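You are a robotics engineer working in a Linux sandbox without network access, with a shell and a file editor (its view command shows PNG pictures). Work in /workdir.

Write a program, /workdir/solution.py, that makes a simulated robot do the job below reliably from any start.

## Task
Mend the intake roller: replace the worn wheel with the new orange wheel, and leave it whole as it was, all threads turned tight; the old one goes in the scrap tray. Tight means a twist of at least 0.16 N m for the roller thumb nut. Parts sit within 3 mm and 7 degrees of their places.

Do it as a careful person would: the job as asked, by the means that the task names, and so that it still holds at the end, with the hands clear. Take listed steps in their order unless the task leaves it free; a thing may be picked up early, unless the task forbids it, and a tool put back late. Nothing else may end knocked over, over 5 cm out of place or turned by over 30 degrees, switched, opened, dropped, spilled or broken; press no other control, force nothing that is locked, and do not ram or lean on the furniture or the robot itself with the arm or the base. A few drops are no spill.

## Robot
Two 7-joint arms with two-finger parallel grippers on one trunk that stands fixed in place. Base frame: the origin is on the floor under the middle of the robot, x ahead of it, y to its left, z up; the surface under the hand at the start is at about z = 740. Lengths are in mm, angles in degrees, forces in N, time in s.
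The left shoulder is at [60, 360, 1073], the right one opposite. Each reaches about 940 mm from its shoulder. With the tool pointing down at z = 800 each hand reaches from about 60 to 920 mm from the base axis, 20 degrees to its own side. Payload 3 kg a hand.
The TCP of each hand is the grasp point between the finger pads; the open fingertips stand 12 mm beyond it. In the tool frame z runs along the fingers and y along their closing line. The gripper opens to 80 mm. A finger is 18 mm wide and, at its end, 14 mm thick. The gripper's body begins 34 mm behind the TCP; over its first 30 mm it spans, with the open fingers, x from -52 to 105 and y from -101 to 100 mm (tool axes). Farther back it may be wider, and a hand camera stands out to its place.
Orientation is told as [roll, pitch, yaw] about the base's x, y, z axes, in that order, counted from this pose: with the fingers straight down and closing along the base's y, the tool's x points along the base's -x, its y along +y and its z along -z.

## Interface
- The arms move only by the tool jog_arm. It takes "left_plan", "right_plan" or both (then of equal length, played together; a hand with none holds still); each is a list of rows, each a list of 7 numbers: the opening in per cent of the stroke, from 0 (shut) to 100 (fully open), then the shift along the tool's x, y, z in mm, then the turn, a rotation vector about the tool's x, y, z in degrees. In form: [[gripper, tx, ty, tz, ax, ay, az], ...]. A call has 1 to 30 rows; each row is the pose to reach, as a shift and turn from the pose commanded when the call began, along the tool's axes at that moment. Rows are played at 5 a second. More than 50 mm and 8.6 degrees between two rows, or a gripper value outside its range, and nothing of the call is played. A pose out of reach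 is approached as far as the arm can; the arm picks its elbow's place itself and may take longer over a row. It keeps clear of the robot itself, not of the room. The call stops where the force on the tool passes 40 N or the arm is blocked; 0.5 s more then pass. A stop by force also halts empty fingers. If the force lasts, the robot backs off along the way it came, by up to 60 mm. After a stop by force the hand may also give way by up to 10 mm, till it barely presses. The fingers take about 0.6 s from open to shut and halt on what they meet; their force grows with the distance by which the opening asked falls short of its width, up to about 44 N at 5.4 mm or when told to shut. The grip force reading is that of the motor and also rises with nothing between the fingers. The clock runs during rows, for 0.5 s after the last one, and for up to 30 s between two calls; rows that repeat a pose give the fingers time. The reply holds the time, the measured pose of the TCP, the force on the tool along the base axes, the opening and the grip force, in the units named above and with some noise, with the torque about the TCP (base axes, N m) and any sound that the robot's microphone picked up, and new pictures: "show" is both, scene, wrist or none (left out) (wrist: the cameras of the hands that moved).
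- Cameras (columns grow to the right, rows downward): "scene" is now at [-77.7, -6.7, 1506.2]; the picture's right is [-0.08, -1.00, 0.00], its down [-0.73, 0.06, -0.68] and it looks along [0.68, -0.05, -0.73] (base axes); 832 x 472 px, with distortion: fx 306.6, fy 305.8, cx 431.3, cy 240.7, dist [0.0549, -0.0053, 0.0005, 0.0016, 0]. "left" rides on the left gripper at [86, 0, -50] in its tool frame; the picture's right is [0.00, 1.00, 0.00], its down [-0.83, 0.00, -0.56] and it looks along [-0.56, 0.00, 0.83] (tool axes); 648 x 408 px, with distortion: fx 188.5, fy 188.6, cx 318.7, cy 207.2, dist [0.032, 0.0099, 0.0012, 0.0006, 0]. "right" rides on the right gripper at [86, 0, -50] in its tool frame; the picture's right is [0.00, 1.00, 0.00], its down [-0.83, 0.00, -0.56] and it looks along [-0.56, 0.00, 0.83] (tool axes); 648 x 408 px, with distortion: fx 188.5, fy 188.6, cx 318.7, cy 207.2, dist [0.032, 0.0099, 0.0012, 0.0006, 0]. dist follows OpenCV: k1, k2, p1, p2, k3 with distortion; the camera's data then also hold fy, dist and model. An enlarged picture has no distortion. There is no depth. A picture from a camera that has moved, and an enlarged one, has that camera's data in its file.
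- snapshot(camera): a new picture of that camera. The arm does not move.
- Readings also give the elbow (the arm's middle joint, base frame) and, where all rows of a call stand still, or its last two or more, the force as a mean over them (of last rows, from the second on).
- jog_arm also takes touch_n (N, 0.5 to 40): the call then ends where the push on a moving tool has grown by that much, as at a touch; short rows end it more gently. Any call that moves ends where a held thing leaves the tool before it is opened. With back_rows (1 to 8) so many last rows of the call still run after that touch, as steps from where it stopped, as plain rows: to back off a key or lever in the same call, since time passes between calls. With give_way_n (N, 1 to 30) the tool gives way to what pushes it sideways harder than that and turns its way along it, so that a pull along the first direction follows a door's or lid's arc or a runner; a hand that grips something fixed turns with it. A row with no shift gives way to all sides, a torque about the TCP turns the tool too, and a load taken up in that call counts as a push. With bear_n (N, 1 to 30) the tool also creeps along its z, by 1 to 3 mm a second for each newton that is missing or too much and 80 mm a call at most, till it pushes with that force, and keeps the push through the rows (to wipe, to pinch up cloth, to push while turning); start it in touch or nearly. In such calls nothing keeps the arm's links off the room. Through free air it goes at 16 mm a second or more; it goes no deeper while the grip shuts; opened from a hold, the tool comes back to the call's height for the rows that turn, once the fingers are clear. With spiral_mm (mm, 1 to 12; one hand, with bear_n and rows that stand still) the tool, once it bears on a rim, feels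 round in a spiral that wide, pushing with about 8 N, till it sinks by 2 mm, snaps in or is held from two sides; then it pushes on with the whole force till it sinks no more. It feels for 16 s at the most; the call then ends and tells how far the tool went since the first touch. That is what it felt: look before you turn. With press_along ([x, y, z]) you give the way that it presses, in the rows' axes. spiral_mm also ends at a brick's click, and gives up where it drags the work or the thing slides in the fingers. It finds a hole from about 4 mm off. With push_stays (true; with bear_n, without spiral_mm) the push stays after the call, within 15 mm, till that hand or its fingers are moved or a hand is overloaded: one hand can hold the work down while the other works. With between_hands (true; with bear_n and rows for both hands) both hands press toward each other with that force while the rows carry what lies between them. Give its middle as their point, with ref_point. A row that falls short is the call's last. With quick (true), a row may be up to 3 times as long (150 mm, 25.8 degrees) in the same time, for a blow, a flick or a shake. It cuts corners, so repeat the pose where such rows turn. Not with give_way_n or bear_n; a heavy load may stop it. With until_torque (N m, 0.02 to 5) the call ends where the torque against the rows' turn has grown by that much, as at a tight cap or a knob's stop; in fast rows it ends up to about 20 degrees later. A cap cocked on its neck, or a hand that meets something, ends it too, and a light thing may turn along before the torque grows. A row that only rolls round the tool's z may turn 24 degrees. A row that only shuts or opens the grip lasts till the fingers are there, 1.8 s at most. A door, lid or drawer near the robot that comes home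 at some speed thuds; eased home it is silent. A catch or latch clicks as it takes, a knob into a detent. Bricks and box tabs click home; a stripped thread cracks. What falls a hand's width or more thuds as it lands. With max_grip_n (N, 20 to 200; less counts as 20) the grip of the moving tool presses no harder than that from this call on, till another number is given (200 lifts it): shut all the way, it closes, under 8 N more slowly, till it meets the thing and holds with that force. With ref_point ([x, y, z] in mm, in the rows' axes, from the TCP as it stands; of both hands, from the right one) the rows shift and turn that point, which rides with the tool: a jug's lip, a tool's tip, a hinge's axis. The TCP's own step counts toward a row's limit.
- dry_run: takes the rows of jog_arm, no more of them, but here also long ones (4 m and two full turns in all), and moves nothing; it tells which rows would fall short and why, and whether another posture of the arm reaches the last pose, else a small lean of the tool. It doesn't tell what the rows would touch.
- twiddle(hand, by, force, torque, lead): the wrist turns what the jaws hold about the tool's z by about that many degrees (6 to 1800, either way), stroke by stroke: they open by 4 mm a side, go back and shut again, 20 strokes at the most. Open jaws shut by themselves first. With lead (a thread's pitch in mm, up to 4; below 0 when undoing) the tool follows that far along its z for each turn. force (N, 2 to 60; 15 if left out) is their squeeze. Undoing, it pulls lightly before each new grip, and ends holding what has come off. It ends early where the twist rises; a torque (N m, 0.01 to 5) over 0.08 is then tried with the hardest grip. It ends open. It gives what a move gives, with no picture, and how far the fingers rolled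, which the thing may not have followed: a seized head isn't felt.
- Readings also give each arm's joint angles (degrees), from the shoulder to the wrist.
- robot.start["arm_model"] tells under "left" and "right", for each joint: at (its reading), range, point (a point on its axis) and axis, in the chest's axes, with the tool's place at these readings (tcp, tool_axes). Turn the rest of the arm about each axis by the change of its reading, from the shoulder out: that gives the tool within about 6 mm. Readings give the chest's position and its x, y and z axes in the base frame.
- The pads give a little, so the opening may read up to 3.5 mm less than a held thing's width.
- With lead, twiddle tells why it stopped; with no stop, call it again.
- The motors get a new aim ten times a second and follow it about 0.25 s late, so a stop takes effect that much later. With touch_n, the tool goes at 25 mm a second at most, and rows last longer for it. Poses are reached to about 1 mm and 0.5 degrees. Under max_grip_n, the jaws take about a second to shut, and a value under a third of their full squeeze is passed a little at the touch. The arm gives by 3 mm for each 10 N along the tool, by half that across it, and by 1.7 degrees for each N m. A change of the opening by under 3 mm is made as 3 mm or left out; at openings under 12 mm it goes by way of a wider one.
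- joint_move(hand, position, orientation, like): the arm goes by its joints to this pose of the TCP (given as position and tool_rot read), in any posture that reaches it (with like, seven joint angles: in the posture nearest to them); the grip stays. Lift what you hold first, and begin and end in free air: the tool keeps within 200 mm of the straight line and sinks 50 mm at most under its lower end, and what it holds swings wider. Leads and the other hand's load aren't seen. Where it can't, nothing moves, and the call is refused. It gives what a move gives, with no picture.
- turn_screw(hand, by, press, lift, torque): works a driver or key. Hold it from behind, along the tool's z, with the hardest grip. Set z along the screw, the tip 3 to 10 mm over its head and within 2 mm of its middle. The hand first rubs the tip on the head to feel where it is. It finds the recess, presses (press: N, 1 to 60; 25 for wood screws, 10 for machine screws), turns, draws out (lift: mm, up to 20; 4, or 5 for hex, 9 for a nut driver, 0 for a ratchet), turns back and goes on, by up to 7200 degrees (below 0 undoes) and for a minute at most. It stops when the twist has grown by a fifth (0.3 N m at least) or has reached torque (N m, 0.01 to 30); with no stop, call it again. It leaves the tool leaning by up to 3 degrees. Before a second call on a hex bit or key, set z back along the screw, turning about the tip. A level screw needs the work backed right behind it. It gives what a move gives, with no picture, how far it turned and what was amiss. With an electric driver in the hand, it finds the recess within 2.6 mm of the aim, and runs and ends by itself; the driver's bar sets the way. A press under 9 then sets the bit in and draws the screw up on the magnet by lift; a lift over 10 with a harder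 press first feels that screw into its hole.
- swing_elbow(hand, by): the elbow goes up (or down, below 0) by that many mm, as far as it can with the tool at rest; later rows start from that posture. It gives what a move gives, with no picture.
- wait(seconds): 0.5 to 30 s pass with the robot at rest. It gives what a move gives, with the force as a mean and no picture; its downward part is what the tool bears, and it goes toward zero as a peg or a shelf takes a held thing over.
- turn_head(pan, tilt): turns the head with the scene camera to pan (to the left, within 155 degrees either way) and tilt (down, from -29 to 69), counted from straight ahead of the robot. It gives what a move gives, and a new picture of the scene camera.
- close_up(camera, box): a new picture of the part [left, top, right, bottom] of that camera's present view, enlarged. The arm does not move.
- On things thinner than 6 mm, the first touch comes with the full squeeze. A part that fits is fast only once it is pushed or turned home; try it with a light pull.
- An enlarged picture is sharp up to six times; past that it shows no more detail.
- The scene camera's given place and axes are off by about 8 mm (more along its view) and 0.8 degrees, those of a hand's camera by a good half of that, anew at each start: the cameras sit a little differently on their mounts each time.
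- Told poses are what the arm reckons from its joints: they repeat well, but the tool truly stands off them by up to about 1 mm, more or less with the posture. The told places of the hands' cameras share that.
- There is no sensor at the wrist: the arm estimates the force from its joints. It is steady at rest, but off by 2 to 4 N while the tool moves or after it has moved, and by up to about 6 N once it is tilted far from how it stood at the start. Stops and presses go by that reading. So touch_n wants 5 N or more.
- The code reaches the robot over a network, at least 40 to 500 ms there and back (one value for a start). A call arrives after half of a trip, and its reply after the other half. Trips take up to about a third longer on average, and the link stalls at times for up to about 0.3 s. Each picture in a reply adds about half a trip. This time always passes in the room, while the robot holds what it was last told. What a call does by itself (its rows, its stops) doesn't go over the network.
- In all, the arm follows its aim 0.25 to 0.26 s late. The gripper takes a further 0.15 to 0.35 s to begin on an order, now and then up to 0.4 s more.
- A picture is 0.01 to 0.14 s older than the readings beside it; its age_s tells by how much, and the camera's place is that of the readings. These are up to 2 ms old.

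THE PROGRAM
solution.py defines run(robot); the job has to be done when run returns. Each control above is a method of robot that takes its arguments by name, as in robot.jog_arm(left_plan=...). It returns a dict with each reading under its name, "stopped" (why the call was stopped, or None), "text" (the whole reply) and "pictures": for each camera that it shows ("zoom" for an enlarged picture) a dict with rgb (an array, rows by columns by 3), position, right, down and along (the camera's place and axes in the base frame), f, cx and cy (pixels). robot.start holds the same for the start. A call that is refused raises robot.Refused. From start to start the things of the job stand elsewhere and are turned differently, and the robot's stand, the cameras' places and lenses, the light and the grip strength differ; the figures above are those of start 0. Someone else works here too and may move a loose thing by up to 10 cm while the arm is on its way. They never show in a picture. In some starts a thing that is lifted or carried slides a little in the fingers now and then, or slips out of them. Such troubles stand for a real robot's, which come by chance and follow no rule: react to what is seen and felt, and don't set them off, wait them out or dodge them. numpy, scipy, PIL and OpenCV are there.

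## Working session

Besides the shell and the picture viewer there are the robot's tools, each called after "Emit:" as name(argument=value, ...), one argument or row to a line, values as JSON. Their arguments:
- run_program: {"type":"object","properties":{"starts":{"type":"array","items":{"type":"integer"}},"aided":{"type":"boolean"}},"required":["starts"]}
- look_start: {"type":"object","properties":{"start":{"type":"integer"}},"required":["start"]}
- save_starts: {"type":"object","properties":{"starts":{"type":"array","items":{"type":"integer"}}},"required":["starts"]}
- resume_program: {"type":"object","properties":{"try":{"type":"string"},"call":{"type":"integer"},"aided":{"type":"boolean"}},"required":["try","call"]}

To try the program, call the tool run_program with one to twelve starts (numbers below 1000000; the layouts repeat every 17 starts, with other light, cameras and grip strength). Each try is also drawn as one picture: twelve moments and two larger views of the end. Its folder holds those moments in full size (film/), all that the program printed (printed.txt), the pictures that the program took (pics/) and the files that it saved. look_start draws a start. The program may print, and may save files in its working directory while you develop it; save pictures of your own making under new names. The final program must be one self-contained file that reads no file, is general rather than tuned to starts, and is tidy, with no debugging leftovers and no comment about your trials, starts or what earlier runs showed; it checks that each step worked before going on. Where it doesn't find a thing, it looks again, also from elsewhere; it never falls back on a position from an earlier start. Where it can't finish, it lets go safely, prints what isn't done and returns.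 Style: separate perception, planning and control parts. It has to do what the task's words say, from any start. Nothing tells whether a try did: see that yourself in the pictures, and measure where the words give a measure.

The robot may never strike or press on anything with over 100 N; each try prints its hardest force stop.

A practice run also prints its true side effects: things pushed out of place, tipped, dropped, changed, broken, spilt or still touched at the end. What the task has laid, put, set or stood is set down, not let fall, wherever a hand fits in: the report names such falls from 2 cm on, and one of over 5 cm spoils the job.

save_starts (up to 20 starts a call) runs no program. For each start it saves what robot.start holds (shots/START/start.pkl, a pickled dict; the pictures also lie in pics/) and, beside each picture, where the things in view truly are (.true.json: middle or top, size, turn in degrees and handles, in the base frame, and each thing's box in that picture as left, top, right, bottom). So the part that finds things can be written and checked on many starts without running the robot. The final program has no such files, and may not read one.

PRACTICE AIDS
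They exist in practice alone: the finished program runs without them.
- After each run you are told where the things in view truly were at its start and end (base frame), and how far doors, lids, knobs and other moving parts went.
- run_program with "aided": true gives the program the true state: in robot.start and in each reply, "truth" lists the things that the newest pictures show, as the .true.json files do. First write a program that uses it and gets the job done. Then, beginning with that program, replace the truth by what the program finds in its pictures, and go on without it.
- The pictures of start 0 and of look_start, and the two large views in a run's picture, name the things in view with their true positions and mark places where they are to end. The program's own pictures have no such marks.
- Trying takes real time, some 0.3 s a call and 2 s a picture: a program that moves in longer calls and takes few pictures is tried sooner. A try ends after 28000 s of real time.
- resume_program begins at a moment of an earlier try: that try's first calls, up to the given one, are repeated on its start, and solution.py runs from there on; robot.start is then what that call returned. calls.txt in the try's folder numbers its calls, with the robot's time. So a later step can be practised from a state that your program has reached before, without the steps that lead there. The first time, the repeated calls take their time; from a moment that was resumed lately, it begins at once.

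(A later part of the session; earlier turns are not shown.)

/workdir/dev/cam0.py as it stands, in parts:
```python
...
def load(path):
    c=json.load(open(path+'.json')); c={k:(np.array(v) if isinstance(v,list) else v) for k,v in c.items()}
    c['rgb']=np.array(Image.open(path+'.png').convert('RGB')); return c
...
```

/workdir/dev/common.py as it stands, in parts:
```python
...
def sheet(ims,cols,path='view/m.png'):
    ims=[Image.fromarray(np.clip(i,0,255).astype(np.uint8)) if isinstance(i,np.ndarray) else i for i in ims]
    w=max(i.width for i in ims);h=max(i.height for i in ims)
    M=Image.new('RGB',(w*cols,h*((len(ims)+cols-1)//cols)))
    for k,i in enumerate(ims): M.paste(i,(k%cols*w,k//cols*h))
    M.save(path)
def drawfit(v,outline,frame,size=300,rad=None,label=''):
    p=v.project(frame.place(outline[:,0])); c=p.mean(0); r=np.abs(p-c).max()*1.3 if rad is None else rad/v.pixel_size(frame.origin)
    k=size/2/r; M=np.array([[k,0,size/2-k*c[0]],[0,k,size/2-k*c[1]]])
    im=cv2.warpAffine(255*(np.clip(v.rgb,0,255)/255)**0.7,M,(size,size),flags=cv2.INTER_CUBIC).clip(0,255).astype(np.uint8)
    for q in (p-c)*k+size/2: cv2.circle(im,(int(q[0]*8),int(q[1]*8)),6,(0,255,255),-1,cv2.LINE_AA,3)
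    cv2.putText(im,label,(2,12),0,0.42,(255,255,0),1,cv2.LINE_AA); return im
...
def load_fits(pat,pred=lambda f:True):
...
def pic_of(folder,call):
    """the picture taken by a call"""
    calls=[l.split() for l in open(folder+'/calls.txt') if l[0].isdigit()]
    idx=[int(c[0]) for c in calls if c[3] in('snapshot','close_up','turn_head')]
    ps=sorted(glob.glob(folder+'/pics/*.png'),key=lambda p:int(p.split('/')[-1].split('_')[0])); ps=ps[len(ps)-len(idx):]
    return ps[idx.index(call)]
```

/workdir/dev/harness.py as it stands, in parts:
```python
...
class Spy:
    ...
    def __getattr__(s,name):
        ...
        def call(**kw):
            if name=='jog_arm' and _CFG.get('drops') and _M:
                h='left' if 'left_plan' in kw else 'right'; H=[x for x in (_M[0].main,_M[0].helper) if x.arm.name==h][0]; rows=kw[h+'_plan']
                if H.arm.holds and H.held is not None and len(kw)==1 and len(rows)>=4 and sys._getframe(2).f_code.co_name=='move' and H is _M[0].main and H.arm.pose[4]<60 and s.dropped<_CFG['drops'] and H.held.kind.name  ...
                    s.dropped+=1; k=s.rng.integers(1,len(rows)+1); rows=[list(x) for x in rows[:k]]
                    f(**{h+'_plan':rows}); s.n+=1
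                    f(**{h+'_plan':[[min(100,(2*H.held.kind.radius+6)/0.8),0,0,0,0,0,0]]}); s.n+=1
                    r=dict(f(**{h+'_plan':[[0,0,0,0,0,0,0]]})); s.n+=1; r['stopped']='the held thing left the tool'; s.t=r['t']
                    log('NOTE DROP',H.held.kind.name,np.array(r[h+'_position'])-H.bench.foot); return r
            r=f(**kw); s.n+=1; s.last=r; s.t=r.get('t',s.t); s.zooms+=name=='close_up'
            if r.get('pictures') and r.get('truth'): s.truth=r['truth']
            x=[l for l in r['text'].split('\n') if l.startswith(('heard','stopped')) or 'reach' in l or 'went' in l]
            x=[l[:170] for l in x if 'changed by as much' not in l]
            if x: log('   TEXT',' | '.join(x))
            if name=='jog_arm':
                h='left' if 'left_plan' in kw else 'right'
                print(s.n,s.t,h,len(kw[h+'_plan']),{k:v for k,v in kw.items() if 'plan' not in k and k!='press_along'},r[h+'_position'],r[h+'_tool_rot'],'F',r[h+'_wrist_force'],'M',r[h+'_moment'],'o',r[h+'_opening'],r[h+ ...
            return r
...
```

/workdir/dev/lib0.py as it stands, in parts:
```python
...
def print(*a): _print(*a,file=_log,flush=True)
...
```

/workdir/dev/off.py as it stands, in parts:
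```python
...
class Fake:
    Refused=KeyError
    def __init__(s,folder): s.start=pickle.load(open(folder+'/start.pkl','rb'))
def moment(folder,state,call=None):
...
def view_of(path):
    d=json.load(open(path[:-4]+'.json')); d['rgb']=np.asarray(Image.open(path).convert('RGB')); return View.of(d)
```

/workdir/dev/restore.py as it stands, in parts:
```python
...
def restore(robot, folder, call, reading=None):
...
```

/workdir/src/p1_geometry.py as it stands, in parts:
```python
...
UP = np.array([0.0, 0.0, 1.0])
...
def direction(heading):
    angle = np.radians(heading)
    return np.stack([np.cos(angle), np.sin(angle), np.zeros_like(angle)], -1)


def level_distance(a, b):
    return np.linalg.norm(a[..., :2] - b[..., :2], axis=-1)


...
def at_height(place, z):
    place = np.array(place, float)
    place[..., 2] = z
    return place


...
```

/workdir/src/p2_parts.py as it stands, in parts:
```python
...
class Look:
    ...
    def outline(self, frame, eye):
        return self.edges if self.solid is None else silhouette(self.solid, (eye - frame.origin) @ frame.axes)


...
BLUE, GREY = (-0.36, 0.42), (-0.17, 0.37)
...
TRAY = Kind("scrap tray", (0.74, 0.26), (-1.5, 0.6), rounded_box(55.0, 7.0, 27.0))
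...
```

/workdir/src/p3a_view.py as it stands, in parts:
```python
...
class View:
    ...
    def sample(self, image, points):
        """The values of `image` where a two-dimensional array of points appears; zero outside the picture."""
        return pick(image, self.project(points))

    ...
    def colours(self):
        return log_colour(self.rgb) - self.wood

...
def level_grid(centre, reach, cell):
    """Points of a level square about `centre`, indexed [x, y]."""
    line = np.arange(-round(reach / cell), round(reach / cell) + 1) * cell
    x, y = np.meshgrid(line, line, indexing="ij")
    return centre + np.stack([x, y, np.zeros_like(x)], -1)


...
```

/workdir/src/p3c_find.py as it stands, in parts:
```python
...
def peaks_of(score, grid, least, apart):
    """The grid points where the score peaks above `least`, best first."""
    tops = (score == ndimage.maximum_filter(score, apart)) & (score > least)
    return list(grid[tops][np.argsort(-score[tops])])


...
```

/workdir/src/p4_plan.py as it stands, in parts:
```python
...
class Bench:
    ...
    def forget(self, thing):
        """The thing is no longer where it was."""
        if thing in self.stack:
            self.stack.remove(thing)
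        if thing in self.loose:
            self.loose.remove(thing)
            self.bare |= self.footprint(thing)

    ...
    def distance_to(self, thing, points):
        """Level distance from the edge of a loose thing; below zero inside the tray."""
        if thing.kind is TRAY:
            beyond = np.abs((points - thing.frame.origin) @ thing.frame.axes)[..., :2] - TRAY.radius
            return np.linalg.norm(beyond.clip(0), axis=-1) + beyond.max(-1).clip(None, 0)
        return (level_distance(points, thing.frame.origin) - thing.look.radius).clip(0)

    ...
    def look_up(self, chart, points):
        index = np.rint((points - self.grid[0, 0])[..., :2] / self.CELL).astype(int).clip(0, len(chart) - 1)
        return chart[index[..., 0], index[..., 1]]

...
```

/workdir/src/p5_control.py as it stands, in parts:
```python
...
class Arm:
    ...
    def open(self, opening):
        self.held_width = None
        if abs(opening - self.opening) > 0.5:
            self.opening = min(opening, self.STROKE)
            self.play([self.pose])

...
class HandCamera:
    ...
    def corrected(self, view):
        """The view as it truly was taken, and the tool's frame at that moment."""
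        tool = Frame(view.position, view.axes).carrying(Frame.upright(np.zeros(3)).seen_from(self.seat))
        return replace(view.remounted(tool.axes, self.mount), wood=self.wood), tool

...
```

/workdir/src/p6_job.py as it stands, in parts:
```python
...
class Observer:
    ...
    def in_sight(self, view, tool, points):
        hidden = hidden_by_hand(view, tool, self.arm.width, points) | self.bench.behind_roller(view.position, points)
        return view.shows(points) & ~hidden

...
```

```bash
cd /workdir && awk -F'[][]' '$2>=380 && $2<=430' runs/028_start13/log.txt | grep -v ' plan ' | cut -c1-190 | head -40; awk '$1>=384 && $1<=404' runs/028_start13/moves.txt | cut -c1-200
```

```text
[380] t=645.6    felt True [ 0.  0. 42.]
[384] t=655.1    TEXT the right tool went since the first touch: [0.2, 0.0, -2.1] | stopped in row 3 (right hand): it sank and bears again, or is held from two sides; the commanded pose is n
[385] t=656.3    felt True [ 0.   0.  41.9]
[389] t=666.2    TEXT the right tool went since the first touch: [-0.1, -0.4, -1.7] | stopped in row 3 (right hand): it sank and bears again, or is held from two sides; the commanded pose is
[390] t=667.4    felt True [ 0.1  0.  42.2]
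[394] t=676.9    TEXT the right tool went since the first touch: [-0.1, -0.3, -1.0] | stopped in row 3 (right hand): it sank and bears again, or is held from two sides; the commanded pose is
[395] t=678.1    felt True [ 0.1 -0.1 42.7]
[399] t=687.1    TEXT the right tool went since the first touch: [0.1, 0.0, -1.0] | stopped in row 3 (right hand): it sank and bears again, or is held from two sides; the commanded pose is n
[400] t=688.2    felt True [ 0.  -0.1 42.6]
[400] t=688.2 TROUBLE the green wheel does not go onto the shaft put_on <- <module> <- _run_code <- _run_module_as_main
[402] t=690.7    TEXT stopped in row 4 (right hand): the held thing left the tool; the commanded pose is now the measured one
[402] t=690.7 TROUBLE the part slipped out of the hand play <- move <- rise <- get_clear <- recover
[406] t=694.5    level_on_shaft green wheel 0 [504.5 -25.6 899.7] yaw 106.7 lean 0.0 share 0.22 err [ -0.5   4.4 -32.9] tilt 6
[407] t=694.5    level_on_shaft green wheel 0 [504.7 -27.8 930. ] yaw 29.8 lean 0.0 share 0.89 err [-0.3  2.2 -2.7] tilt 6
[407] t=694.5    level green wheel 198.5
[412] t=702.1    felt False [ 0.5 -0.4 -0.5]
[415] t=705.9    see_in_hand green wheel 0 [504.2 -28.3 970.2] yaw 30.0 lean 4.7 share 0.97 err [-0.5  1.1 -2.5] tilt 4
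[415] t=705.9    hold shift 8.5 lean 4.6 raw [-5.7  0.7  6.2]
[415] t=705.9 NOTE slid 8.5 4.6
[417] t=713.8    felt True [-0.9 -0.   6.9]
[420] t=716.4    identify green wheel 0 [ 533.1 -177.7  737.9] yaw 49.8 lean 0.0 share 1.00 err [ 0.1  1.3 -1.7] tilt 0
[423] t=719.5    identify green wheel 0 [ 532.3 -176.5  737.6] yaw 50.0 lean 0.0 share 1.00 err [-0.7  2.5 -2.1] tilt 0
[423] t=719.5    pick right green wheel [ 533.2 -177.   757.1  151.3   45.     0. ]
[425] t=724.1    identify green wheel 0 [ 532.9 -177.6  737.9] yaw 49.8 lean 0.0 share 1.00 err [-0.1  1.4 -1.8] tilt 0
[427] t=727.8    felt False [ 0.2  0.3 -0.1]
384 655.1 right 3 {'bear_n': 8, 'spiral_mm': 2.0} [503.3, -27.6, 949.2] [0.4, 45.4, 129.2] F [-3.2, -0.6, 3.4] M [0.3, -0.01, 0.1] o 49.7 31.7 [8, 22, 44, 117, -62, 76, -43] True
385 656.3 right 9 {'touch_n': 6.0} [503.3, -27.6, 949.0] [0.4, 45.4, 129.3] F [-1.2, -0.3, 3.5] M [0.3, 0.0, 0.17] o 49.7 31.5 [8, 22, 44, 118, -62, 76, -43] True
386 657.5 right 2 {} [503.4, -27.6, 949.4] [-0.1, 45.2, 124.8] F [-2.0, -1.1, -1.2] M [0.44, -0.04, 0.27] o 49.7 31.3 [9, 23, 43, 116, -60, 78, -41] False
387 658.6 right 2 {} [503.4, -27.6, 949.9] [0.0, 44.9, 124.4] F [-2.7, 0.7, -5.9] M [0.44, 0.0, 0.23] o 49.7 31.4 [9, 23, 43, 115, -59, 78, -41] False
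388 659.7 right 2 {} [503.3, -27.6, 950.8] [0.2, 44.9, 124.5] F [-3.8, -1.0, -7.9] M [0.41, 0.01, 0.21] o 49.7 30.7 [9, 23, 43, 115, -59, 79, -41] False
389 666.2 right 3 {'bear_n': 8, 'spiral_mm': 2.0} [503.2, -27.8, 949.4] [-1.0, 45.0, 124.9] F [-2.1, 0.1, 1.3] M [0.42, -0.03, 0.23] o 49.7 31.1 [9, 22, 43, 116, -60, 77, -41] True
390 667.4 right 9 {'touch_n': 6.0} [503.3, -27.8, 949.3] [-1.0, 45.0, 124.9] F [-1.6, -1.1, 4.0] M [0.42, -0.07, 0.22] o 49.7 31.1 [9, 22, 43, 116, -60, 77, -41] True
391 668.5 right 2 {} [503.3, -28.0, 949.7] [0.5, 45.0, 133.3] F [0.1, 1.9, -0.9] M [0.41, -0.05, 0.07] o 49.7 30.8 [8, 20, 43, 120, -63, 72, -45] False
392 669.6 right 2 {} [503.2, -28.1, 949.9] [-0.4, 44.9, 132.9] F [-2.4, -1.7, -5.4] M [0.42, 0.01, 0.09] o 49.7 30.9 [7, 20, 43, 120, -63, 71, -45] False
393 670.8 right 2 {} [503.5, -28.0, 950.5] [0.3, 45.0, 133.7] F [-3.2, -1.7, -7.9] M [0.4, 0.01, 0.07] o 49.7 30.9 [8, 20, 43, 120, -63, 71, -45] False
394 676.9 right 3 {'bear_n': 8, 'spiral_mm': 2.0} [503.1, -28.4, 949.8] [-1.1, 45.0, 132.5] F [-2.2, -0.8, 0.8] M [0.37, -0.06, 0.09] o 49.7 31.1 [8, 19, 43, 121, -63, 71, -44] True
395 678.1 right 9 {'touch_n': 6.0} [503.2, -28.5, 949.8] [-1.1, 45.0, 132.3] F [-0.8, -1.0, 3.7] M [0.3, -0.04, 0.1] o 49.7 30.8 [8, 19, 43, 121, -63, 71, -44] True
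396 679.4 right 3 {} [503.7, -28.0, 950.7] [0.0, 44.9, 122.2] F [2.1, -0.1, 2.2] M [0.45, -0.16, 0.36] o 49.7 31.2 [11, 23, 41, 114, -58, 79, -40] False
397 680.5 right 2 {} [503.7, -27.8, 950.8] [0.5, 45.3, 121.9] F [0.8, -2.3, -0.6] M [0.44, -0.11, 0.3] o 49.7 30.6 [11, 24, 41, 113, -58, 80, -40] False
398 681.6 right 2 {} [503.6, -27.9, 951.0] [-0.5, 45.2, 121.0] F [4.6, -1.3, -3.2] M [0.42, -0.18, 0.31] o 49.7 31.3 [11, 24, 41, 114, -58, 80, -39] False
399 687.1 right 3 {'bear_n': 8, 'spiral_mm': 2.0} [503.5, -27.7, 949.8] [-0.3, 44.9, 121.1] F [-2.0, -2.3, 5.0] M [0.46, -0.11, 0.37] o 49.7 30.3 [11, 24, 41, 114, -57, 80, -39] True
400 688.2 right 9 {'touch_n': 6.0} [503.5, -27.8, 949.7] [-0.5, 45.0, 121.4] F [-0.5, -1.2, 5.0] M [0.43, -0.09, 0.35] o 49.7 31.3 [11, 23, 41, 114, -58, 79, -39] True
401 689.3 left 1 {} [331.0, 480.0, 1202.0] [0.3, 0.0, 59.8] F [0.2, 1.8, 0.6] M [-0.24, -0.03, 0.04] o 80.1 0.1 [18, -55, -26, 139, -21, 93, 61] False
402 690.7 right 6 {} [503.8, -27.9, 979.1] [-0.9, 44.9, 120.6] F [-0.8, -1.0, 4.2] M [0.33, -0.05, 0.2] o 42.9 0.1 [11, 20, 42, 113, -55, 81, -42] True
403 692.1 left 3 {} [329.6, 480.3, 1200.5] [0.3, 0.0, 59.8] F [0.3, 2.6, -0.3] M [-0.32, 0.02, 0.05] o 80.1 0.1 [18, -55, -26, 139, -21, 93, 61] False
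404 693.6 right 1 {} [503.8, -27.9, 979.1] [-0.7, 44.9, 120.5] F [-0.9, -1.3, 4.5] M [0.42, -0.22, 0.21] o 70.5 0.0 [11, 20, 42, 113, -55, 81, -42] False
```

```bash
cd /workdir && awk -F'[][]' '$2>=340 && $2<=380' runs/028_start13/log.txt | grep -v ' plan ' | cut -c1-190 | tail -22; awk '$1>=362 && $1<=380' runs/028_start13/moves.txt | cut -c1-170; awk -F'[][]' '$2>=427 && $2<=450' runs/028_start13/log.txt | grep -v ' plan ' | cut -c1-190 | head
```

```text
[340] t=573.8    identify spacer 0 [412.6 120.8 743. ] yaw -30.1 lean 0.0 share 1.00 err [-1.4  0.8  3.5] tilt 0
[340] t=573.8    pick right spacer [412.  121.6 757.1 307.4  45.    0. ]
[342] t=577.3    identify spacer 0 [413.4 121.6 740. ] yaw -29.8 lean 0.0 share 0.95 err [-0.6  1.6  0.5] tilt 0
[344] t=580.9    felt False [-0.6 -0.5 -0.1]
[350] t=589.9    see_in_hand spacer 0 [504.9 -28.5 978.2] yaw -29.7 lean 0.3 share 0.92 err [-0.1  1.5 -1.3] tilt 0
[350] t=589.9    hold shift 1.4 lean 0.5 raw [-0.3  0.   1.8]
[352] t=593.8    felt True [ 0.3 -0.7 72.4]
[356] t=608.4    TEXT the right tool went since the first touch: [-0.3, -0.4, 0.3] | stopped in row 3 (right hand): it sank and bears again, or is held from two sides; the commanded pose is 
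[357] t=609.5    felt True [0.1 0.3 4.9]
[360] t=612.6    level_on_shaft spacer 0 [504.1 -29.2 871.4] yaw -30.6 lean 0.0 share 0.61 err [-0.9  0.8  0.9] tilt 0
[360] t=612.6    level spacer 129.9
[360] t=612.6 STEP put_on green wheel
[363] t=615.2    identify green wheel 0 [ 353.4 -117.8  737.7] yaw 10.4 lean 0.0 share 1.00 err [-1.6  1.2 -2. ] tilt 0
[363] t=615.2    pick right green wheel [ 353.2 -116.9  757.1  287.2   45.     0. ]
[365] t=619.4    identify green wheel 0 [ 354.3 -117.3  738. ] yaw 10.3 lean 0.0 share 1.00 err [-0.7  1.7 -1.7] tilt 0
[367] t=623.0    felt False [-0.6 -0.6 -0. ]
[373] t=631.8    see_in_hand green wheel 0 [504.3 -27.5 976.5] yaw 30.2 lean 0.7 share 0.95 err [-0.6  1.5 -2.2] tilt 0
[373] t=631.8    hold shift 0.4 lean 0.6 raw [-1.9 -0.   1.5]
[377] t=638.0    felt True [ 0.7  0.3 48.2]
[379] t=644.4    TEXT the right tool went since the first touch: [-0.4, 0.0, -5.7] | stopped in row 3 (right hand): it sank and bears again, or is held from two sides; the commanded pose is 
[380] t=645.6    felt True [ 0.  0. 42.]
364 619.4 right 7 {} [349.2, -105.8, 801.8] [0.3, 45.0, 107.6] F [-0.2, -1.7, 4.4] M [0.36, -0.22, 0.15] o 72.5 0.0 [12, 28, 41, 135, -56, 72, -9] False
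366 620.9 right 1 {} [353.9, -116.9, 788.6] [0.3, 44.9, 107.6] F [-0.2, -1.6, 4.0] M [0.29, -0.18, 0.2] o 72.5 0.0 [12, 30, 39, 136, -58, 70, -8] False
367 623.0 right 7 {'touch_n': 8.0} [353.4, -117.1, 757.1] [0.3, 44.9, 107.6] F [0.5, 0.2, 4.3] M [0.19, -0.03, 0.14] o 72.5 0.2 [14, 35, 36, 134, -61, 69, -5] False
368 624.9 right 1 {'max_grip_n': 35.0} [354.1, -117.4, 757.1] [-0.2, 45.0, 107.2] F [0.3, 0.3, 4.0] M [0.21, -0.08, 0.12] o 49.7 31.4 [14, 35, 36, 134, -62, 69, -4] False
369 627.6 right 10 {} [353.5, -117.2, 995.1] [-0.2, 45.0, 107.2] F [-1.0, -1.2, 4.3] M [0.33, -0.24, 0.13] o 49.7 30.8 [7, -9, 47, 140, -29, 77, -39] False
370 629.6 right 6 {} [504.2, -28.6, 995.4] [0.1, 45.0, 127.1] F [0.7, -1.1, 3.4] M [0.24, -0.11, 0.05] o 49.7 31.4 [5, 18, 47, 116, -57, 78, -47] False
371 630.7 right 2 {} [502.8, -27.4, 995.4] [0.1, 45.0, 127.0] F [0.8, -0.9, 3.6] M [0.27, -0.06, 0.05] o 49.7 31.3 [5, 18, 47, 116, -57, 79, -46] False
372 631.8 right 2 {} [503.9, -27.6, 995.3] [0.1, 45.0, 127.5] F [0.5, -1.0, 3.9] M [0.28, -0.17, 0.17] o 49.7 31.3 [5, 18, 47, 116, -57, 78, -47] False
374 633.7 right 3 {} [503.7, -27.7, 979.1] [0.1, 45.0, 127.6] F [1.4, -0.9, 5.0] M [0.36, 0.04, 0.11] o 49.7 31.2 [6, 19, 46, 116, -59, 78, -45] False
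375 634.8 right 2 {} [502.9, -27.6, 978.9] [0.1, 45.0, 127.5] F [1.1, -0.8, 4.7] M [0.35, 0.03, 0.15] o 49.7 31.5 [6, 19, 46, 117, -59, 77, -45] False
376 635.9 right 2 {} [503.6, -27.6, 978.6] [0.1, 45.0, 127.5] F [1.1, -1.1, 5.0] M [0.36, 0.05, 0.08] o 49.7 31.2 [6, 19, 46, 116, -59, 77, -45] False
377 638.0 right 15 {'touch_n': 6.0} [504.0, -27.2, 955.3] [0.0, 45.0, 127.5] F [-0.4, -2.1, 5.4] M [0.4, -0.05, 0.19] o 49.7 31.1 [7, 22, 45, 117, -61, 77, -43] True
378 639.1 right 2 {} [503.0, -27.7, 957.4] [0.1, 45.0, 127.5] F [-0.2, -1.8, 4.7] M [0.39, 0.07, 0.16] o 49.7 31.0 [7, 22, 45, 117, -60, 77, -43] False
379 644.4 right 3 {'bear_n': 8, 'spiral_mm': 2.0} [503.1, -27.5, 949.5] [-0.1, 45.3, 127.3] F [-0.3, -1.8, 5.4] M [0.33, -0.02, 0.12] o 49.7 30.5 [8, 23, 44, 117, -61, 77
380 645.6 right 9 {'touch_n': 6.0} [503.1, -27.5, 949.1] [-0.1, 45.3, 127.4] F [-0.2, -1.2, 3.8] M [0.35, -0.06, 0.12] o 49.7 30.4 [8, 23, 44, 117, -61, 77, -42] True
[427] t=727.8    felt False [ 0.2  0.3 -0.1]
[433] t=736.9    see_in_hand green wheel 0 [503.6 -28.1 976.2] yaw 30.3 lean 0.7 share 0.96 err [-0.5  0.8 -2.4] tilt 0
[433] t=736.9    hold shift 0.5 lean 0.9 raw [-2.1 -0.   1.8]
[437] t=744.8    felt True [ 0.  -0.5  5.1]
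[440] t=747.7    level_on_shaft green wheel 0 [504.5 -28.9 892.6] yaw 30.2 lean 0.0 share 0.89 err [-0.5  1.1 -2.1] tilt 0
[440] t=747.7    level green wheel 154.9
[440] t=747.7 STEP put_on spacer
[443] t=750.5    identify spacer 0 [ 413.6 -176.8  743. ] yaw -9.8 lean 0.0 share 0.99 err [-0.4  2.2  3.5] tilt 0
[443] t=750.5    pick right spacer [ 414.5 -177.3  757.1  151.6   45.     0. ]
[445] t=755.5    identify spacer 0 [ 413.6 -177.9  740.1] yaw -9.6 lean 0.0 share 0.99 err [-0.4  1.1  0.6] tilt 0
```

```bash
cd /workdir && awk -F'[][]' '$2>=372 && $2<=640' runs/028_start6/log.txt | grep -v ' plan \|felt False' | awk '!/share 0\.[0-5]/' | cut -c1-150 | head -90
```

```text
[375] t=565.0    TEXT heard: thud | stopped in row 6 (right hand): the held thing left the tool; the commanded pose is now the measured one
[375] t=565.0 TROUBLE the part slipped out of the hand play <- move <- travel <- bring_to_stud <- screw_on
[383] t=577.5    level thumb nut None
[390] t=584.2    identify thumb nut 2 [ 552.2 -522.8  746.3] yaw 7.5 lean 0.0 share 0.72 err [-5.8 -1.8  6.2] tilt 90
[392] t=588.2    identify thumb nut 2 [ 554.9 -521.2  742. ] yaw 7.1 lean 0.0 share 0.81 err [-3.1 -0.2  1.9] tilt 90
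[395] t=592.3    identify thumb nut 2 [ 555.4 -521.   737.6] yaw 7.3 lean 0.0 share 0.65 err [-2.6 -0.  -2.5] tilt 90
[396] t=592.3    identify thumb nut 2 [ 479.3 -558.5  735.2] yaw -0.2 lean 0.0 share 0.78 err [-78.7 -37.5  -5. ] tilt 90
[396] t=592.3 NOTE drag right thumb nut
[400] t=617.3    felt True [ 0.6 -0.3 21.7]
[406] t=625.5    identify thumb nut 2 [ 486.6 -560.   734.5] yaw 1.6 lean 0.0 share 0.66 err [-71.4 -39.   -5.6] tilt 90
[410] t=629.0    identify thumb nut 2 [ 483.9 -560.4  736.5] yaw 0.6 lean 0.0 share 0.85 err [-74.1 -39.4  -3.7] tilt 90
[410] t=629.0 NOTE drag right thumb nut
[414] t=653.7    felt True [-0.2 -0.1 22. ]
[420] t=661.8    identify thumb nut 2 [ 484.8 -559.3  735.2] yaw 0.2 lean 0.0 share 0.78 err [-73.2 -38.3  -4.9] tilt 90
[420] t=661.8 NOTE drag right thumb nut
[424] t=685.4    felt True [ 0.6 -0.4 21.7]
[434] t=696.4    identify thumb nut 2 [ 482.3 -558.2  736.4] yaw -0.4 lean 0.0 share 0.85 err [-75.7 -37.2  -3.7] tilt 90
[434] t=696.4 NOTE drag right thumb nut
[438] t=719.1    felt True [-0.1  0.3 22. ]
[444] t=727.0    identify thumb nut 2 [ 483.9 -557.4  735.1] yaw -0.0 lean 0.0 share 0.78 err [-74.1 -36.4  -5. ] tilt 90
[444] t=727.0 NOTE drag right thumb nut
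[448] t=751.6    felt True [-0.1  0.6 22.4]
[458] t=763.2    identify thumb nut 2 [ 483.1 -557.3  737.2] yaw -1.2 lean 0.0 share 0.85 err [-74.9 -37.3  -2.9] tilt 90
[458] t=763.2 NOTE drag right thumb nut
[462] t=785.2    felt True [ 0.2  0.2 21.8]
[468] t=793.3    identify thumb nut 2 [ 552.9 -518.4  746.3] yaw 5.1 lean 0.0 share 0.68 err [-5.1  1.6  6.1] tilt 90
[469] t=793.3    identify thumb nut 2 [ 483.5 -555.6  736.3] yaw -0.7 lean 0.0 share 0.81 err [-74.5 -35.6  -3.8] tilt 90
[469] t=793.3 NOTE drag right thumb nut
[471] t=813.1    felt True [ 0.1 -0.3 21.9]
[473] t=819.4 TROUBLE the thumb nut can't be brought into a good grip fetch <- bring_to_stud <- screw_on <- <module>
[478] t=823.1    identify thumb nut 2 [ 484.2 -570.1  731.1] yaw -1.8 lean 0.0 share 0.64 err [-73.8 -51.1  -9. ] tilt 90
[483] t=826.5    identify thumb nut 2 [ 477.2 -563.5  734.2] yaw -0.2 lean 0.0 share 0.70 err [-80.8 -44.5  -5.9] tilt 90
[483] t=826.5 NOTE drag right thumb nut
[487] t=848.7    felt True [ 1.1  0.5 22. ]
[493] t=857.2    identify thumb nut 2 [ 483.7 -556.3  734.3] yaw -0.6 lean 0.0 share 0.78 err [-74.3 -37.3  -5.8] tilt 90
[493] t=857.2 NOTE drag right thumb nut
[497] t=877.4    felt True [-0.3 -0.3 22. ]
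[503] t=885.7    identify thumb nut 2 [ 553.5 -517.4  745.2] yaw 4.6 lean 0.0 share 0.62 err [-4.5  1.6  5. ] tilt 90
[504] t=885.7    identify thumb nut 2 [ 482.5 -568.1  737.3] yaw -1.0 lean 0.0 share 0.75 err [-75.5 -49.1  -2.8] tilt 90
[504] t=885.7 NOTE drag right thumb nut
[506] t=904.5    felt True [ 0.4  0.  21.7]
[512] t=912.8    identify thumb nut 2 [ 445.3 -550.9  732.9] yaw -2.8 lean 0.0 share 0.70 err [-112.7  -31.9   -7.2] tilt 90
[512] t=912.8 NOTE shift right thumb nut
[512] t=912.8    pick right thumb nut [ 446.6 -553.7  757.3  177.2  -16.     0. ]
[514] t=918.0 TROUBLE the thumb nut has moved pick_up <- shift <- improve <- fetch <- bring_to_stud <- screw_on
[517] t=924.5 NOTE unwind  ()
[521] t=929.2    identify thumb nut 2 [ 442.8 -549.   736.5] yaw -0.8 lean 0.0 share 0.79 err [-115.2  -30.    -3.7] tilt 90
[521] t=929.2 NOTE shift right thumb nut
[521] t=929.2    pick right thumb nut [ 442.2 -549.3  758.3   -0.8   40.     0. ]
[524] t=938.0    identify thumb nut 2 [ 437.8 -549.   737.2] yaw -0.6 lean 0.0 share 0.70 err [-120.2  -30.    -2.9] tilt 90
[526] t=941.1    TEXT stopped in row 5 (right hand): the force on the tool passed its limit at 40 N (the readings are from after the stop); the comman
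[526] t=941.1    felt True [ 0.   0.4 16. ]
[526] t=941.1 TROUBLE the hand met something at the thumb nut take <- pick_up <- shift <- improve <- fetch <- bring_to_stud
[532] t=946.6    identify thumb nut 2 [ 482.2 -553.2  735.2] yaw -0.4 lean 0.0 share 0.78 err [-75.8 -34.2  -5. ] tilt 90
[532] t=946.6 NOTE drag right thumb nut
[536] t=979.7    felt True [ 0.5 -0.8 22.2]
[547] t=995.2    identify thumb nut 2 [ 555.9 -512.5  745.3] yaw 5.1 lean 0.0 share 0.78 err [-1.1  4.5  5.1] tilt 90
[547] t=995.2 NOTE drag right thumb nut
[551] t=1022.2    felt True [0.3 0.  6.6]
[557] t=1030.3    identify thumb nut 1 [ 535.7 -511.5  748.3] yaw -0.0 lean 0.0 share 0.82 err [-3.3  1.5  8.3] tilt 180
[557] t=1030.3 NOTE drag right thumb nut
[561] t=1054.8    felt True [ 0.4 -0.2  6.4]
[567] t=1063.1    identify thumb nut 1 [ 533.5 -510.1  748.3] yaw -0.0 lean 0.0 share 0.82 err [-3.5  0.9  8.3] tilt 180
[567] t=1063.1 NOTE drag right thumb nut
[570] t=1084.9    felt True [ 0.2 -0.1  6. ]
[576] t=1093.2    identify thumb nut 1 [ 509.2 -495.4  746.9] yaw -0.0 lean 0.0 share 0.82 err [-2.8  0.6  6.9] tilt 180
[576] t=1093.2 NOTE turn_over  thumb nut
[576] t=1093.2    pick right thumb nut [ 510.4 -495.7  755.3  269.4    0.     0. ]
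[578] t=1097.3    identify thumb nut 1 [ 511.  -496.   742.7] yaw -0.0 lean 0.0 share 0.81 err [-1.  -0.   2.7] tilt 180
[597] t=1140.4    felt True [-0.2  0.7  5.7]
[600] t=1142.5    identify thumb nut 0 [ 472.8 -230.8  753.5] yaw -0.0 lean 0.0 share 0.76 err [-12.2  -1.8  13.5] tilt 0
[604] t=1152.0    identify thumb nut 0 [ 484.4 -228.6  743.8] yaw -0.0 lean 0.0 share 0.82 err [-0.6  0.4  3.8] tilt 0
[604] t=1152.0    pick right thumb nut [ 484.8 -229.   755.3  130.     0.     0. ]
[606] t=1154.5    identify thumb nut 0 [ 484.6 -229.4  740.4] yaw 0.0 lean 0.0 share 0.97 err [-0.4 -0.4  0.4] tilt 0
[615] t=1172.0    see_in_hand thumb nut 0 [ 599.5 -230.8  981.1] yaw -107.8 lean 1.1 share 0.93 err [-3.4 -0.8 -0.9] tilt 0
[615] t=1172.0    hold shift 0.4 lean 1.2 raw [-3.6 -0.2  2.4]
[617] t=1174.7    felt True [0.6 0.2 6.9]
```

```bash
cd /workdir && cat > /tmp/a.py <<'E'
exec(open('/workdir/dev/common.py').read())
fs=load_fits('runs/028_start6',lambda f:f['n'] in(390,392,395,396,410,547) and f['look']==2)
ims=[drawfit(f['v'],f['L'].outline(f['frame'],f['v'].position),f['frame'],216,label=f"{f['n']} {f['fit'][2]:.2f}") for f in fs]
sheet(ims,6,'view/a.png')
a=Image.open('view/a.png'); b=Image.open(pic_of('runs/028_start6',394)).convert('RGB'); c=Image.open(pic_of('runs/028_start6',389)).convert('RGB')
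M=Image.new('RGB',(1296,216+408)); M.paste(a,(0,0)); M.paste(b,(0,216)); M.paste(c,(648,216)); M.save('view/m.png')
E
sed -n '388,400p' runs/028_start6/calls.txt | cut -c1-60; python3 /tmp/a.py
```

```text
388 584.2 s jog_arm
389 584.3 s snapshot
390 584.5 s close_up
391 588.2 s jog_arm
392 588.3 s close_up
393 592.3 s jog_arm
394 592.4 s snapshot
395 592.6 s close_up
396 593.2 s close_up
397 613.6 s jog_arm
398 614.6 s jog_arm
399 615.6 s jog_arm
400 617.3 s jog_arm
```

View /workdir/view/m.png

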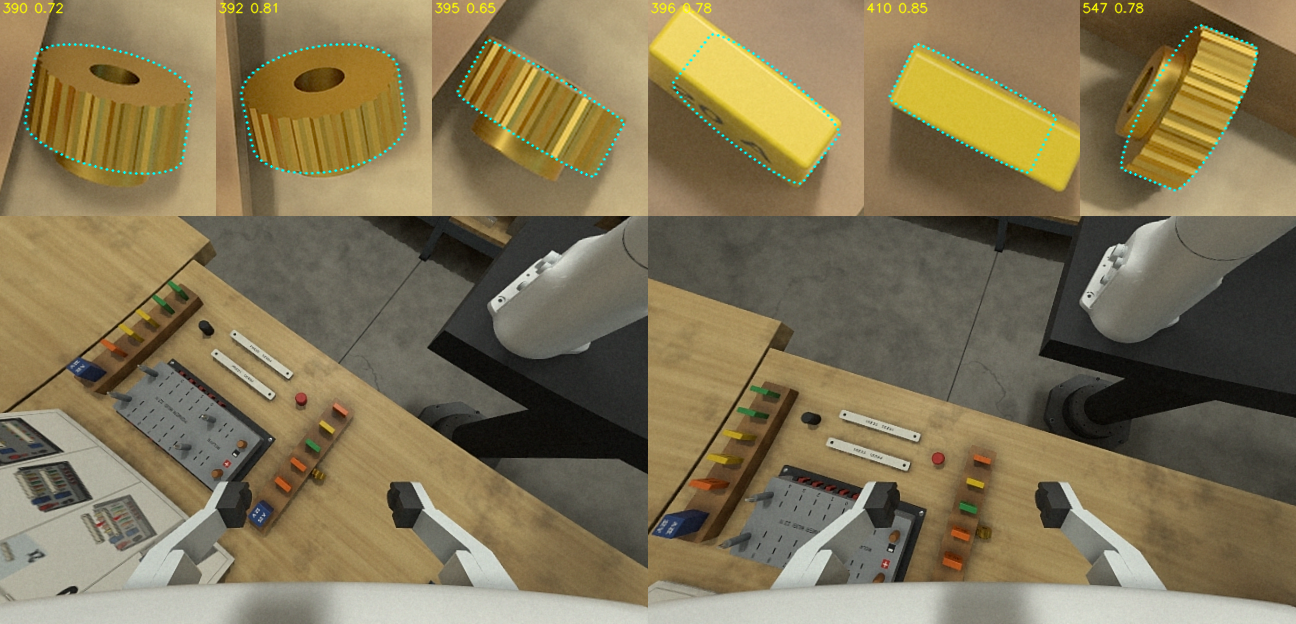

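```bash
cd /workdir && cat src/p3b_fit.py
```

```text
# ---------------------------------------------------------------- perception: fitting outlines

LEVEL = (5.0, 5.0, 3.0, 0.01, 0.01, 5.0)    # how far a fit may plausibly shift and turn
LOOSE = (5.0, 5.0, 3.0, 3.0, 3.0, 5.0)
ANY_HEIGHT = (5.0, 5.0, 8.0, 0.01, 0.01, 0.01)


@dataclass(frozen=True)
class Fit:
    look: Look
    frame: Frame
    share: float    # of the outline that lies on edges of the right colour


class OutlineFitter:
    """Lays the outline of a thing on the edges of a picture."""

    def __init__(self, view, kind):
        self.view = view
        self.image = cv2.GaussianBlur(view.rgb, (0, 0), 1.0)
        self.grain = float(np.median(np.linalg.norm(np.gradient(self.image, axis=1), axis=-1)))
        self.face = likeness(view.colours(), kind.colour, kind.shade).astype(np.float32)

    def fit(self, look, guess, reach, freedom=LEVEL, depths=(0.0,)):
        frame = self.sweep(look, guess, reach, depths)
        turns = np.arange(0.0, 120.0, WINDOW_PITCH / 2) if look.period == 120 else (0.0,)
        fits = [self.refine(look, frame.carrying(Frame.upright(np.zeros(3), turn)), freedom) for turn in turns]
        return max(fits, key=lambda fit: fit.share)

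    def normals(self, frame, outline):
        """Where the outline appears, and the way from there onto the face."""
        pixels = self.view.project(frame.place(outline[:, 0]))
        along = unit(self.view.project(frame.place(outline[:, 0] + 0.1 * outline[:, 1])) - pixels)
        return pixels, along[:, ::-1] * [1, -1]

    def bounds_face(self, look, pixels, normals, inset, scale):
        """How well the colours fit an edge at these pixels. A silhouette has other colours outside, and its rim may mirror them."""
        if look.solid is None:
            return pick(self.face, pixels + inset * normals)
        inside, outside = (pick(self.face, pixels + max(2.5, mm / scale) * way * normals) for mm, way in ((4.0, 1), (1.5, -1)))
        return inside * (1 - outside)

    def sweep(self, look, guess, reach, depths):
        """Tries level shifts within `reach`, shifts along the line of sight and turns."""
        view, period = self.view, max(look.period, 1)
        scale = view.pixel_size(guess.origin)
        smooth = np.log(cv2.GaussianBlur(view.rgb, (0, 0), max(0.8, 0.4 / scale)) + 12.0)
        gx, gy = (cv2.Sobel(smooth, cv2.CV_32F, *order, scale=0.125 / scale) for order in ((1, 0), (0, 1)))
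        tensor = np.stack([(gx * gx).sum(-1), (gx * gy).sum(-1), (gy * gy).sum(-1)], -1)
        shifts = level_grid(np.zeros(3), reach, 0.8).reshape(-1, 3)
        sight = unit(guess.origin - view.position)
        best = (-np.inf, guess)
        for depth in depths:
            for turn in wrap(np.arange(0, period, 4.0), period):
                frame = Frame(guess.origin + depth * sight, guess.axes).carrying(Frame.upright(np.zeros(3), turn))
                outline = look.outline(frame, view.position)
                outline = outline[::1 + len(outline) // 110]
                normals = self.normals(frame, outline)[1]
                pixels = view.project(frame.place(outline[:, 0]) + shifts[:, None])
                xx, xy, yy = np.moveaxis(pick(tensor, pixels), -1, 0)
                across = np.maximum(xx * normals[:, 0] ** 2 + 2 * xy * normals.prod(1) + yy * normals[:, 1] ** 2, 0)
                edge = np.tanh((np.sqrt(across) - 2 * np.sqrt(np.maximum(xx + yy - across, 0))).clip(0) / 0.4)
                score = (edge * self.bounds_face(look, pixels, normals, max(1.5, 0.8 / scale), scale)).mean(1)
                if score.max() > best[0]:
                    best = (score.max(), Frame(frame.origin + shifts[score.argmax()], frame.axes))
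        return best[1]

    def nearest_edges(self, look, pixels, normals, reach, scale):
        """How far along each normal the likeliest edge of the face lies, in pixels, and whether there is one."""
        steps = np.arange(-np.ceil(2 * reach) - 2, np.ceil(2 * reach) + 3) / 2
        lines = pixels[:, None] + steps[:, None] * normals[:, None]
        profile = pick(self.image, lines, cv2.INTER_CUBIC)
        level = profile.mean((1, 2))[:, None] + 15.0
        slope = np.linalg.norm(profile[:, 2:] - profile[:, :-2], axis=-1) / level
        peaks = slope[:, 1:-1] >= np.maximum(np.maximum(slope[:, :-2], slope[:, 2:]), np.maximum(0.04, 4.0 * self.grain / level))
        face = self.bounds_face(look, lines[:, 2:-2], normals[:, None], 3.0, scale)
        merit = peaks * (face > 0.25) * face * np.sqrt(slope[:, 1:-1]) * np.exp(-(steps[2:-2] / reach) ** 2)
        index = merit.argmax(1)
        before, peak, after = (slope[np.arange(len(index)), index + k] for k in range(3))
        fraction = np.clip((before - after) / (2 * (before - 2 * peak + after) - 1e-9), -0.5, 0.5)
        return steps[2:-2][index] + fraction / 2, merit.any(1)

    def refine(self, look, guess, freedom):
        view, outline, stiffness = self.view, look.outline(guess, self.view.position), 1 / np.square(freedom)
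        scale, change = view.pixel_size(guess.origin), np.zeros(6)
        for reach in (1.6, 1.2, 0.9, 0.7, 0.6, 0.6, 0.6):
            pixels, normals = self.normals(guess.moved(change), outline)
            gaps, found = self.nearest_edges(look, pixels, normals, max(2.0, reach / scale), scale)
            nudged = [view.project(guess.moved(change + 0.01 * step).place(outline[:, 0])) for step in np.eye(6)]
            slopes = np.stack([((moved - pixels) * normals).sum(1) / 0.01 for moved in nudged], 1)
            step, spread = np.zeros(6), max(0.6, reach / scale / 3)
            for _ in range(4):
                weights = found / (1 + ((gaps - slopes @ step) / spread) ** 2)
                step = np.linalg.solve(slopes.T @ (slopes * weights[:, None]) + np.diag(stiffness),
                                       slopes.T @ (weights * gaps) - stiffness * change)
            change += step
        on_edge = found & (np.abs(gaps - slopes @ step) < max(1.0, 0.4 / scale))
        return Fit(look, guess.moved(change), float(on_edge.mean()))


def solve_mount(sightings):
    """The camera's seat on the hand, from views of one fixed point.

    A sighting is the view with the told seat, the tool's axes and where the point appeared in that view.
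    Returns the seat's correction, the point and each sighting's misfit.
    """
    def misfits(unknown):
        rows = []
        for view, tool, seen in sightings:
            true = view.remounted(tool, unknown[:6])
            error = (unknown[6:] - true.position) @ true.axes @ view.axes.T - (seen - view.position)
            distance = np.linalg.norm(seen - view.position)
            sight = (seen - view.position) / distance
            rows.append([*(error - (error @ sight) * sight), (error @ sight) * (70.0 / distance) ** 2])
        return np.array(rows)

    prior = 0.3 / np.array([5.0, 5.0, 5.0, 0.4, 0.4, 0.4])
    start = np.concatenate([np.zeros(6), np.mean([seen for _, _, seen in sightings], 0)])
    unknown = optimize.least_squares(lambda x: np.concatenate([misfits(x).ravel(), prior * x[:6]]), start).x
    return unknown[:6], unknown[6:], np.linalg.norm(misfits(unknown), axis=1)
```

```bash
cd /workdir && ls runs/028_start11/pics | head -8; cat > dev/t_spot.py <<'E'
exec(open('/workdir/dev/off.py').read())
import collections
def cases(pat):
    for folder in sorted(glob.glob(pat)):
        if not os.path.exists(folder+'/start.pkl'): continue
        states=sorted(int(p.split('state')[1][:-4]) for p in glob.glob(folder+'/state*.pkl'))
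        calls=[l.split() for l in open(folder+'/calls.txt') if l[0].isdigit()]
        idx=[(int(c[0]),c[3]) for c in calls if c[3] in('snapshot','close_up','turn_head')]
        ps=sorted(glob.glob(folder+'/pics/*.png'),key=lambda p:int(p.split('/')[-1].split('_')[0])); ps=ps[len(ps)-len(idx):]
        for (n,kind),p in zip(idx,ps):
            if kind!='snapshot': continue
            a=[s for s in states if s<n]; b=[s for s in states if s>=n]
            if len(a)<4 or not b: continue
            yield folder,n,p,a[-1],b[0]
out=[]
for k,(folder,n,p,a,b) in enumerate(cases(sys.argv[1])):
    if k%int(sys.argv[2]): continue
    m=restore(Fake(folder),folder,a); m2=restore(Fake(folder),folder,b); H=m.main
    if H.arm.name not in p.split('/')[-1]: continue
    view,tool=H.observer.camera.corrected(view_of(p))
    H.arm.reading=dict(H.arm.reading); H.arm.reading[H.arm.name+'_opening']=80.
    for t,t2 in zip([*m.parts,m.new_wheel],[*m2.parts,m2.new_wheel]):
        if t not in m.bench.loose or t2 not in m2.bench.loose or level_distance(t.frame.origin,t2.frame.origin)>3: continue
        c=t.frame.origin+0.6*t.kind.height*UP
        ring=c+t.kind.radius*direction(np.arange(6)*60.)
        if level_distance(c,view.position)>400 or not H.observer.in_sight(view,tool,ring).all(): continue
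        out.append((folder,n,p,a,[*m.parts,m.new_wheel].index(t)))
pickle.dump(out,open('/tmp/spot_cases.pkl','wb')); print(len(out))
E
python3 dev/t_spot.py 'runs/02[678]_*' 2
```

```text
000_left.json
000_left.png
000_right.json
000_right.png
000_scene.json
000_scene.png
006_right.json
006_right.png
387
```

```bash
cd /workdir && cat > dev/t_spot2.py <<'E'
exec(open('/workdir/dev/off.py').read())
import collections
C=pickle.load(open('/tmp/spot_cases.pkl','rb'))
def like(colours,colour,shade,extra):
    spread = 0.13 + 0.2 * np.linalg.norm(np.subtract(colour, GREY))+extra
    off_shade = colours[..., 2] - np.clip(colours[..., 2], *shade)
    return np.exp(-0.5 * (np.square(colours[..., :2] - colour).sum(-1) / spread ** 2 + np.square(off_shade / 0.25)))
def score_of(match,kind,cell=2.5):
    reach = np.linalg.norm(level_grid(np.zeros(3), 1.4 * kind.radius + 14, cell), axis=-1)
    inside, around = reach <= kind.radius, (reach > 1.4 * kind.radius + 4) & (reach <= 1.4 * kind.radius + 14)
    return cv2.filter2D(match.astype(np.float32), -1, (inside / inside.sum() - around / around.sum()).astype(np.float32), borderType=cv2.BORDER_CONSTANT)
R=collections.defaultdict(list)
for folder,n,p,a,i in C:
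    m=restore(Fake(folder),folder,a); H=m.main; b=m.bench; t=[*m.parts,m.new_wheel][i]; kind=t.kind
    view,tool=H.observer.camera.corrected(view_of(p)); b.forget(t)
    grid=level_grid(at_height(view.position,b.foot[2]+0.6*kind.height),450.,2.5); vis=H.observer.in_sight(view,tool,grid); col=view.colours()
    zone=b.look_up(b.table&~b.tall,grid)&(level_distance(grid,b.foot)<450)
    for name,extra in (('A',0),('B',0.12*(-col[...,2]-1).clip(0)),('C',0.12),('D',0.25*(-col[...,2]-0.3).clip(0,0.8))):
        s=score_of(view.sample(like(col,kind.colour,kind.shade,extra),grid)*vis,kind)*zone
        pk=peaks_of(s,grid,0.1,int(2*kind.radius/2.5)); pk=[q for q in pk if all(b.distance_to(o,q)>8 for o in b.loose if o.kind is not TRAY)][:20]
        d=[level_distance(q,t.frame.origin) for q in pk]; r=next((k for k,x in enumerate(d) if x<11),99)
        R[kind.name,name].append((r,s[level_distance(grid,t.frame.origin)<11].max(),folder,n))
for k in sorted(R):
    r=np.array([x[:2] for x in R[k]]); print(k,len(r),'rank0 %.2f <4 %.2f miss %.2f'%((r[:,0]==0).mean(),(r[:,0]<4).mean(),(r[:,0]==99).mean()),'score pct',np.round(np.percentile(r[:,1],[2,10,50])*100))
E
time python3 dev/t_spot2.py
```

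```text
('bearing', 'A') 76 rank0 0.33 <4 0.57 miss 0.04 score pct [15. 21. 50.]
('bearing', 'B') 76 rank0 0.33 <4 0.57 miss 0.03 score pct [15. 21. 50.]
('bearing', 'C') 76 rank0 0.20 <4 0.66 miss 0.01 score pct [22. 24. 43.]
('bearing', 'D') 76 rank0 0.53 <4 0.80 miss 0.00 score pct [33. 41. 58.]
('green wheel', 'A') 37 rank0 1.00 <4 1.00 miss 0.00 score pct [69. 73. 75.]
('green wheel', 'B') 37 rank0 1.00 <4 1.00 miss 0.00 score pct [71. 75. 77.]
('green wheel', 'C') 37 rank0 1.00 <4 1.00 miss 0.00 score pct [65. 67. 70.]
('green wheel', 'D') 37 rank0 1.00 <4 1.00 miss 0.00 score pct [78. 79. 82.]
('orange wheel', 'A') 59 rank0 1.00 <4 1.00 miss 0.00 score pct [57. 60. 66.]
('orange wheel', 'B') 59 rank0 1.00 <4 1.00 miss 0.00 score pct [57. 60. 66.]
('orange wheel', 'C') 59 rank0 1.00 <4 1.00 miss 0.00 score pct [43. 46. 53.]
('orange wheel', 'D') 59 rank0 1.00 <4 1.00 miss 0.00 score pct [57. 63. 70.]
('spacer', 'A') 83 rank0 0.28 <4 0.64 miss 0.04 score pct [ 0. 20. 40.]
('spacer', 'B') 83 rank0 0.59 <4 0.93 miss 0.04 score pct [ 0. 49. 60.]
('spacer', 'C') 83 rank0 0.61 <4 0.90 miss 0.04 score pct [ 0. 47. 66.]
('spacer', 'D') 83 rank0 0.87 <4 0.96 miss 0.04 score pct [ 0. 65. 76.]
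('thumb nut', 'A') 96 rank0 0.89 <4 0.98 miss 0.02 score pct [17. 52. 71.]
('thumb nut', 'B') 96 rank0 0.89 <4 0.98 miss 0.02 score pct [17. 52. 71.]
('thumb nut', 'C') 96 rank0 0.92 <4 0.98 miss 0.02 score pct [17. 52. 62.]
('thumb nut', 'D') 96 rank0 0.93 <4 0.98 miss 0.02 score pct [19. 53. 73.]
('worn wheel', 'A') 36 rank0 1.00 <4 1.00 miss 0.00 score pct [69. 75. 81.]
('worn wheel', 'B') 36 rank0 1.00 <4 1.00 miss 0.00 score pct [67. 73. 81.]
('worn wheel', 'C') 36 rank0 0.94 <4 1.00 miss 0.00 score pct [56. 63. 73.]
('worn wheel', 'D') 36 rank0 0.97 <4 1.00 miss 0.00 score pct [49. 54. 66.]
real	2m3.945s
user	1m58.068s
sys	0m3.657s
```

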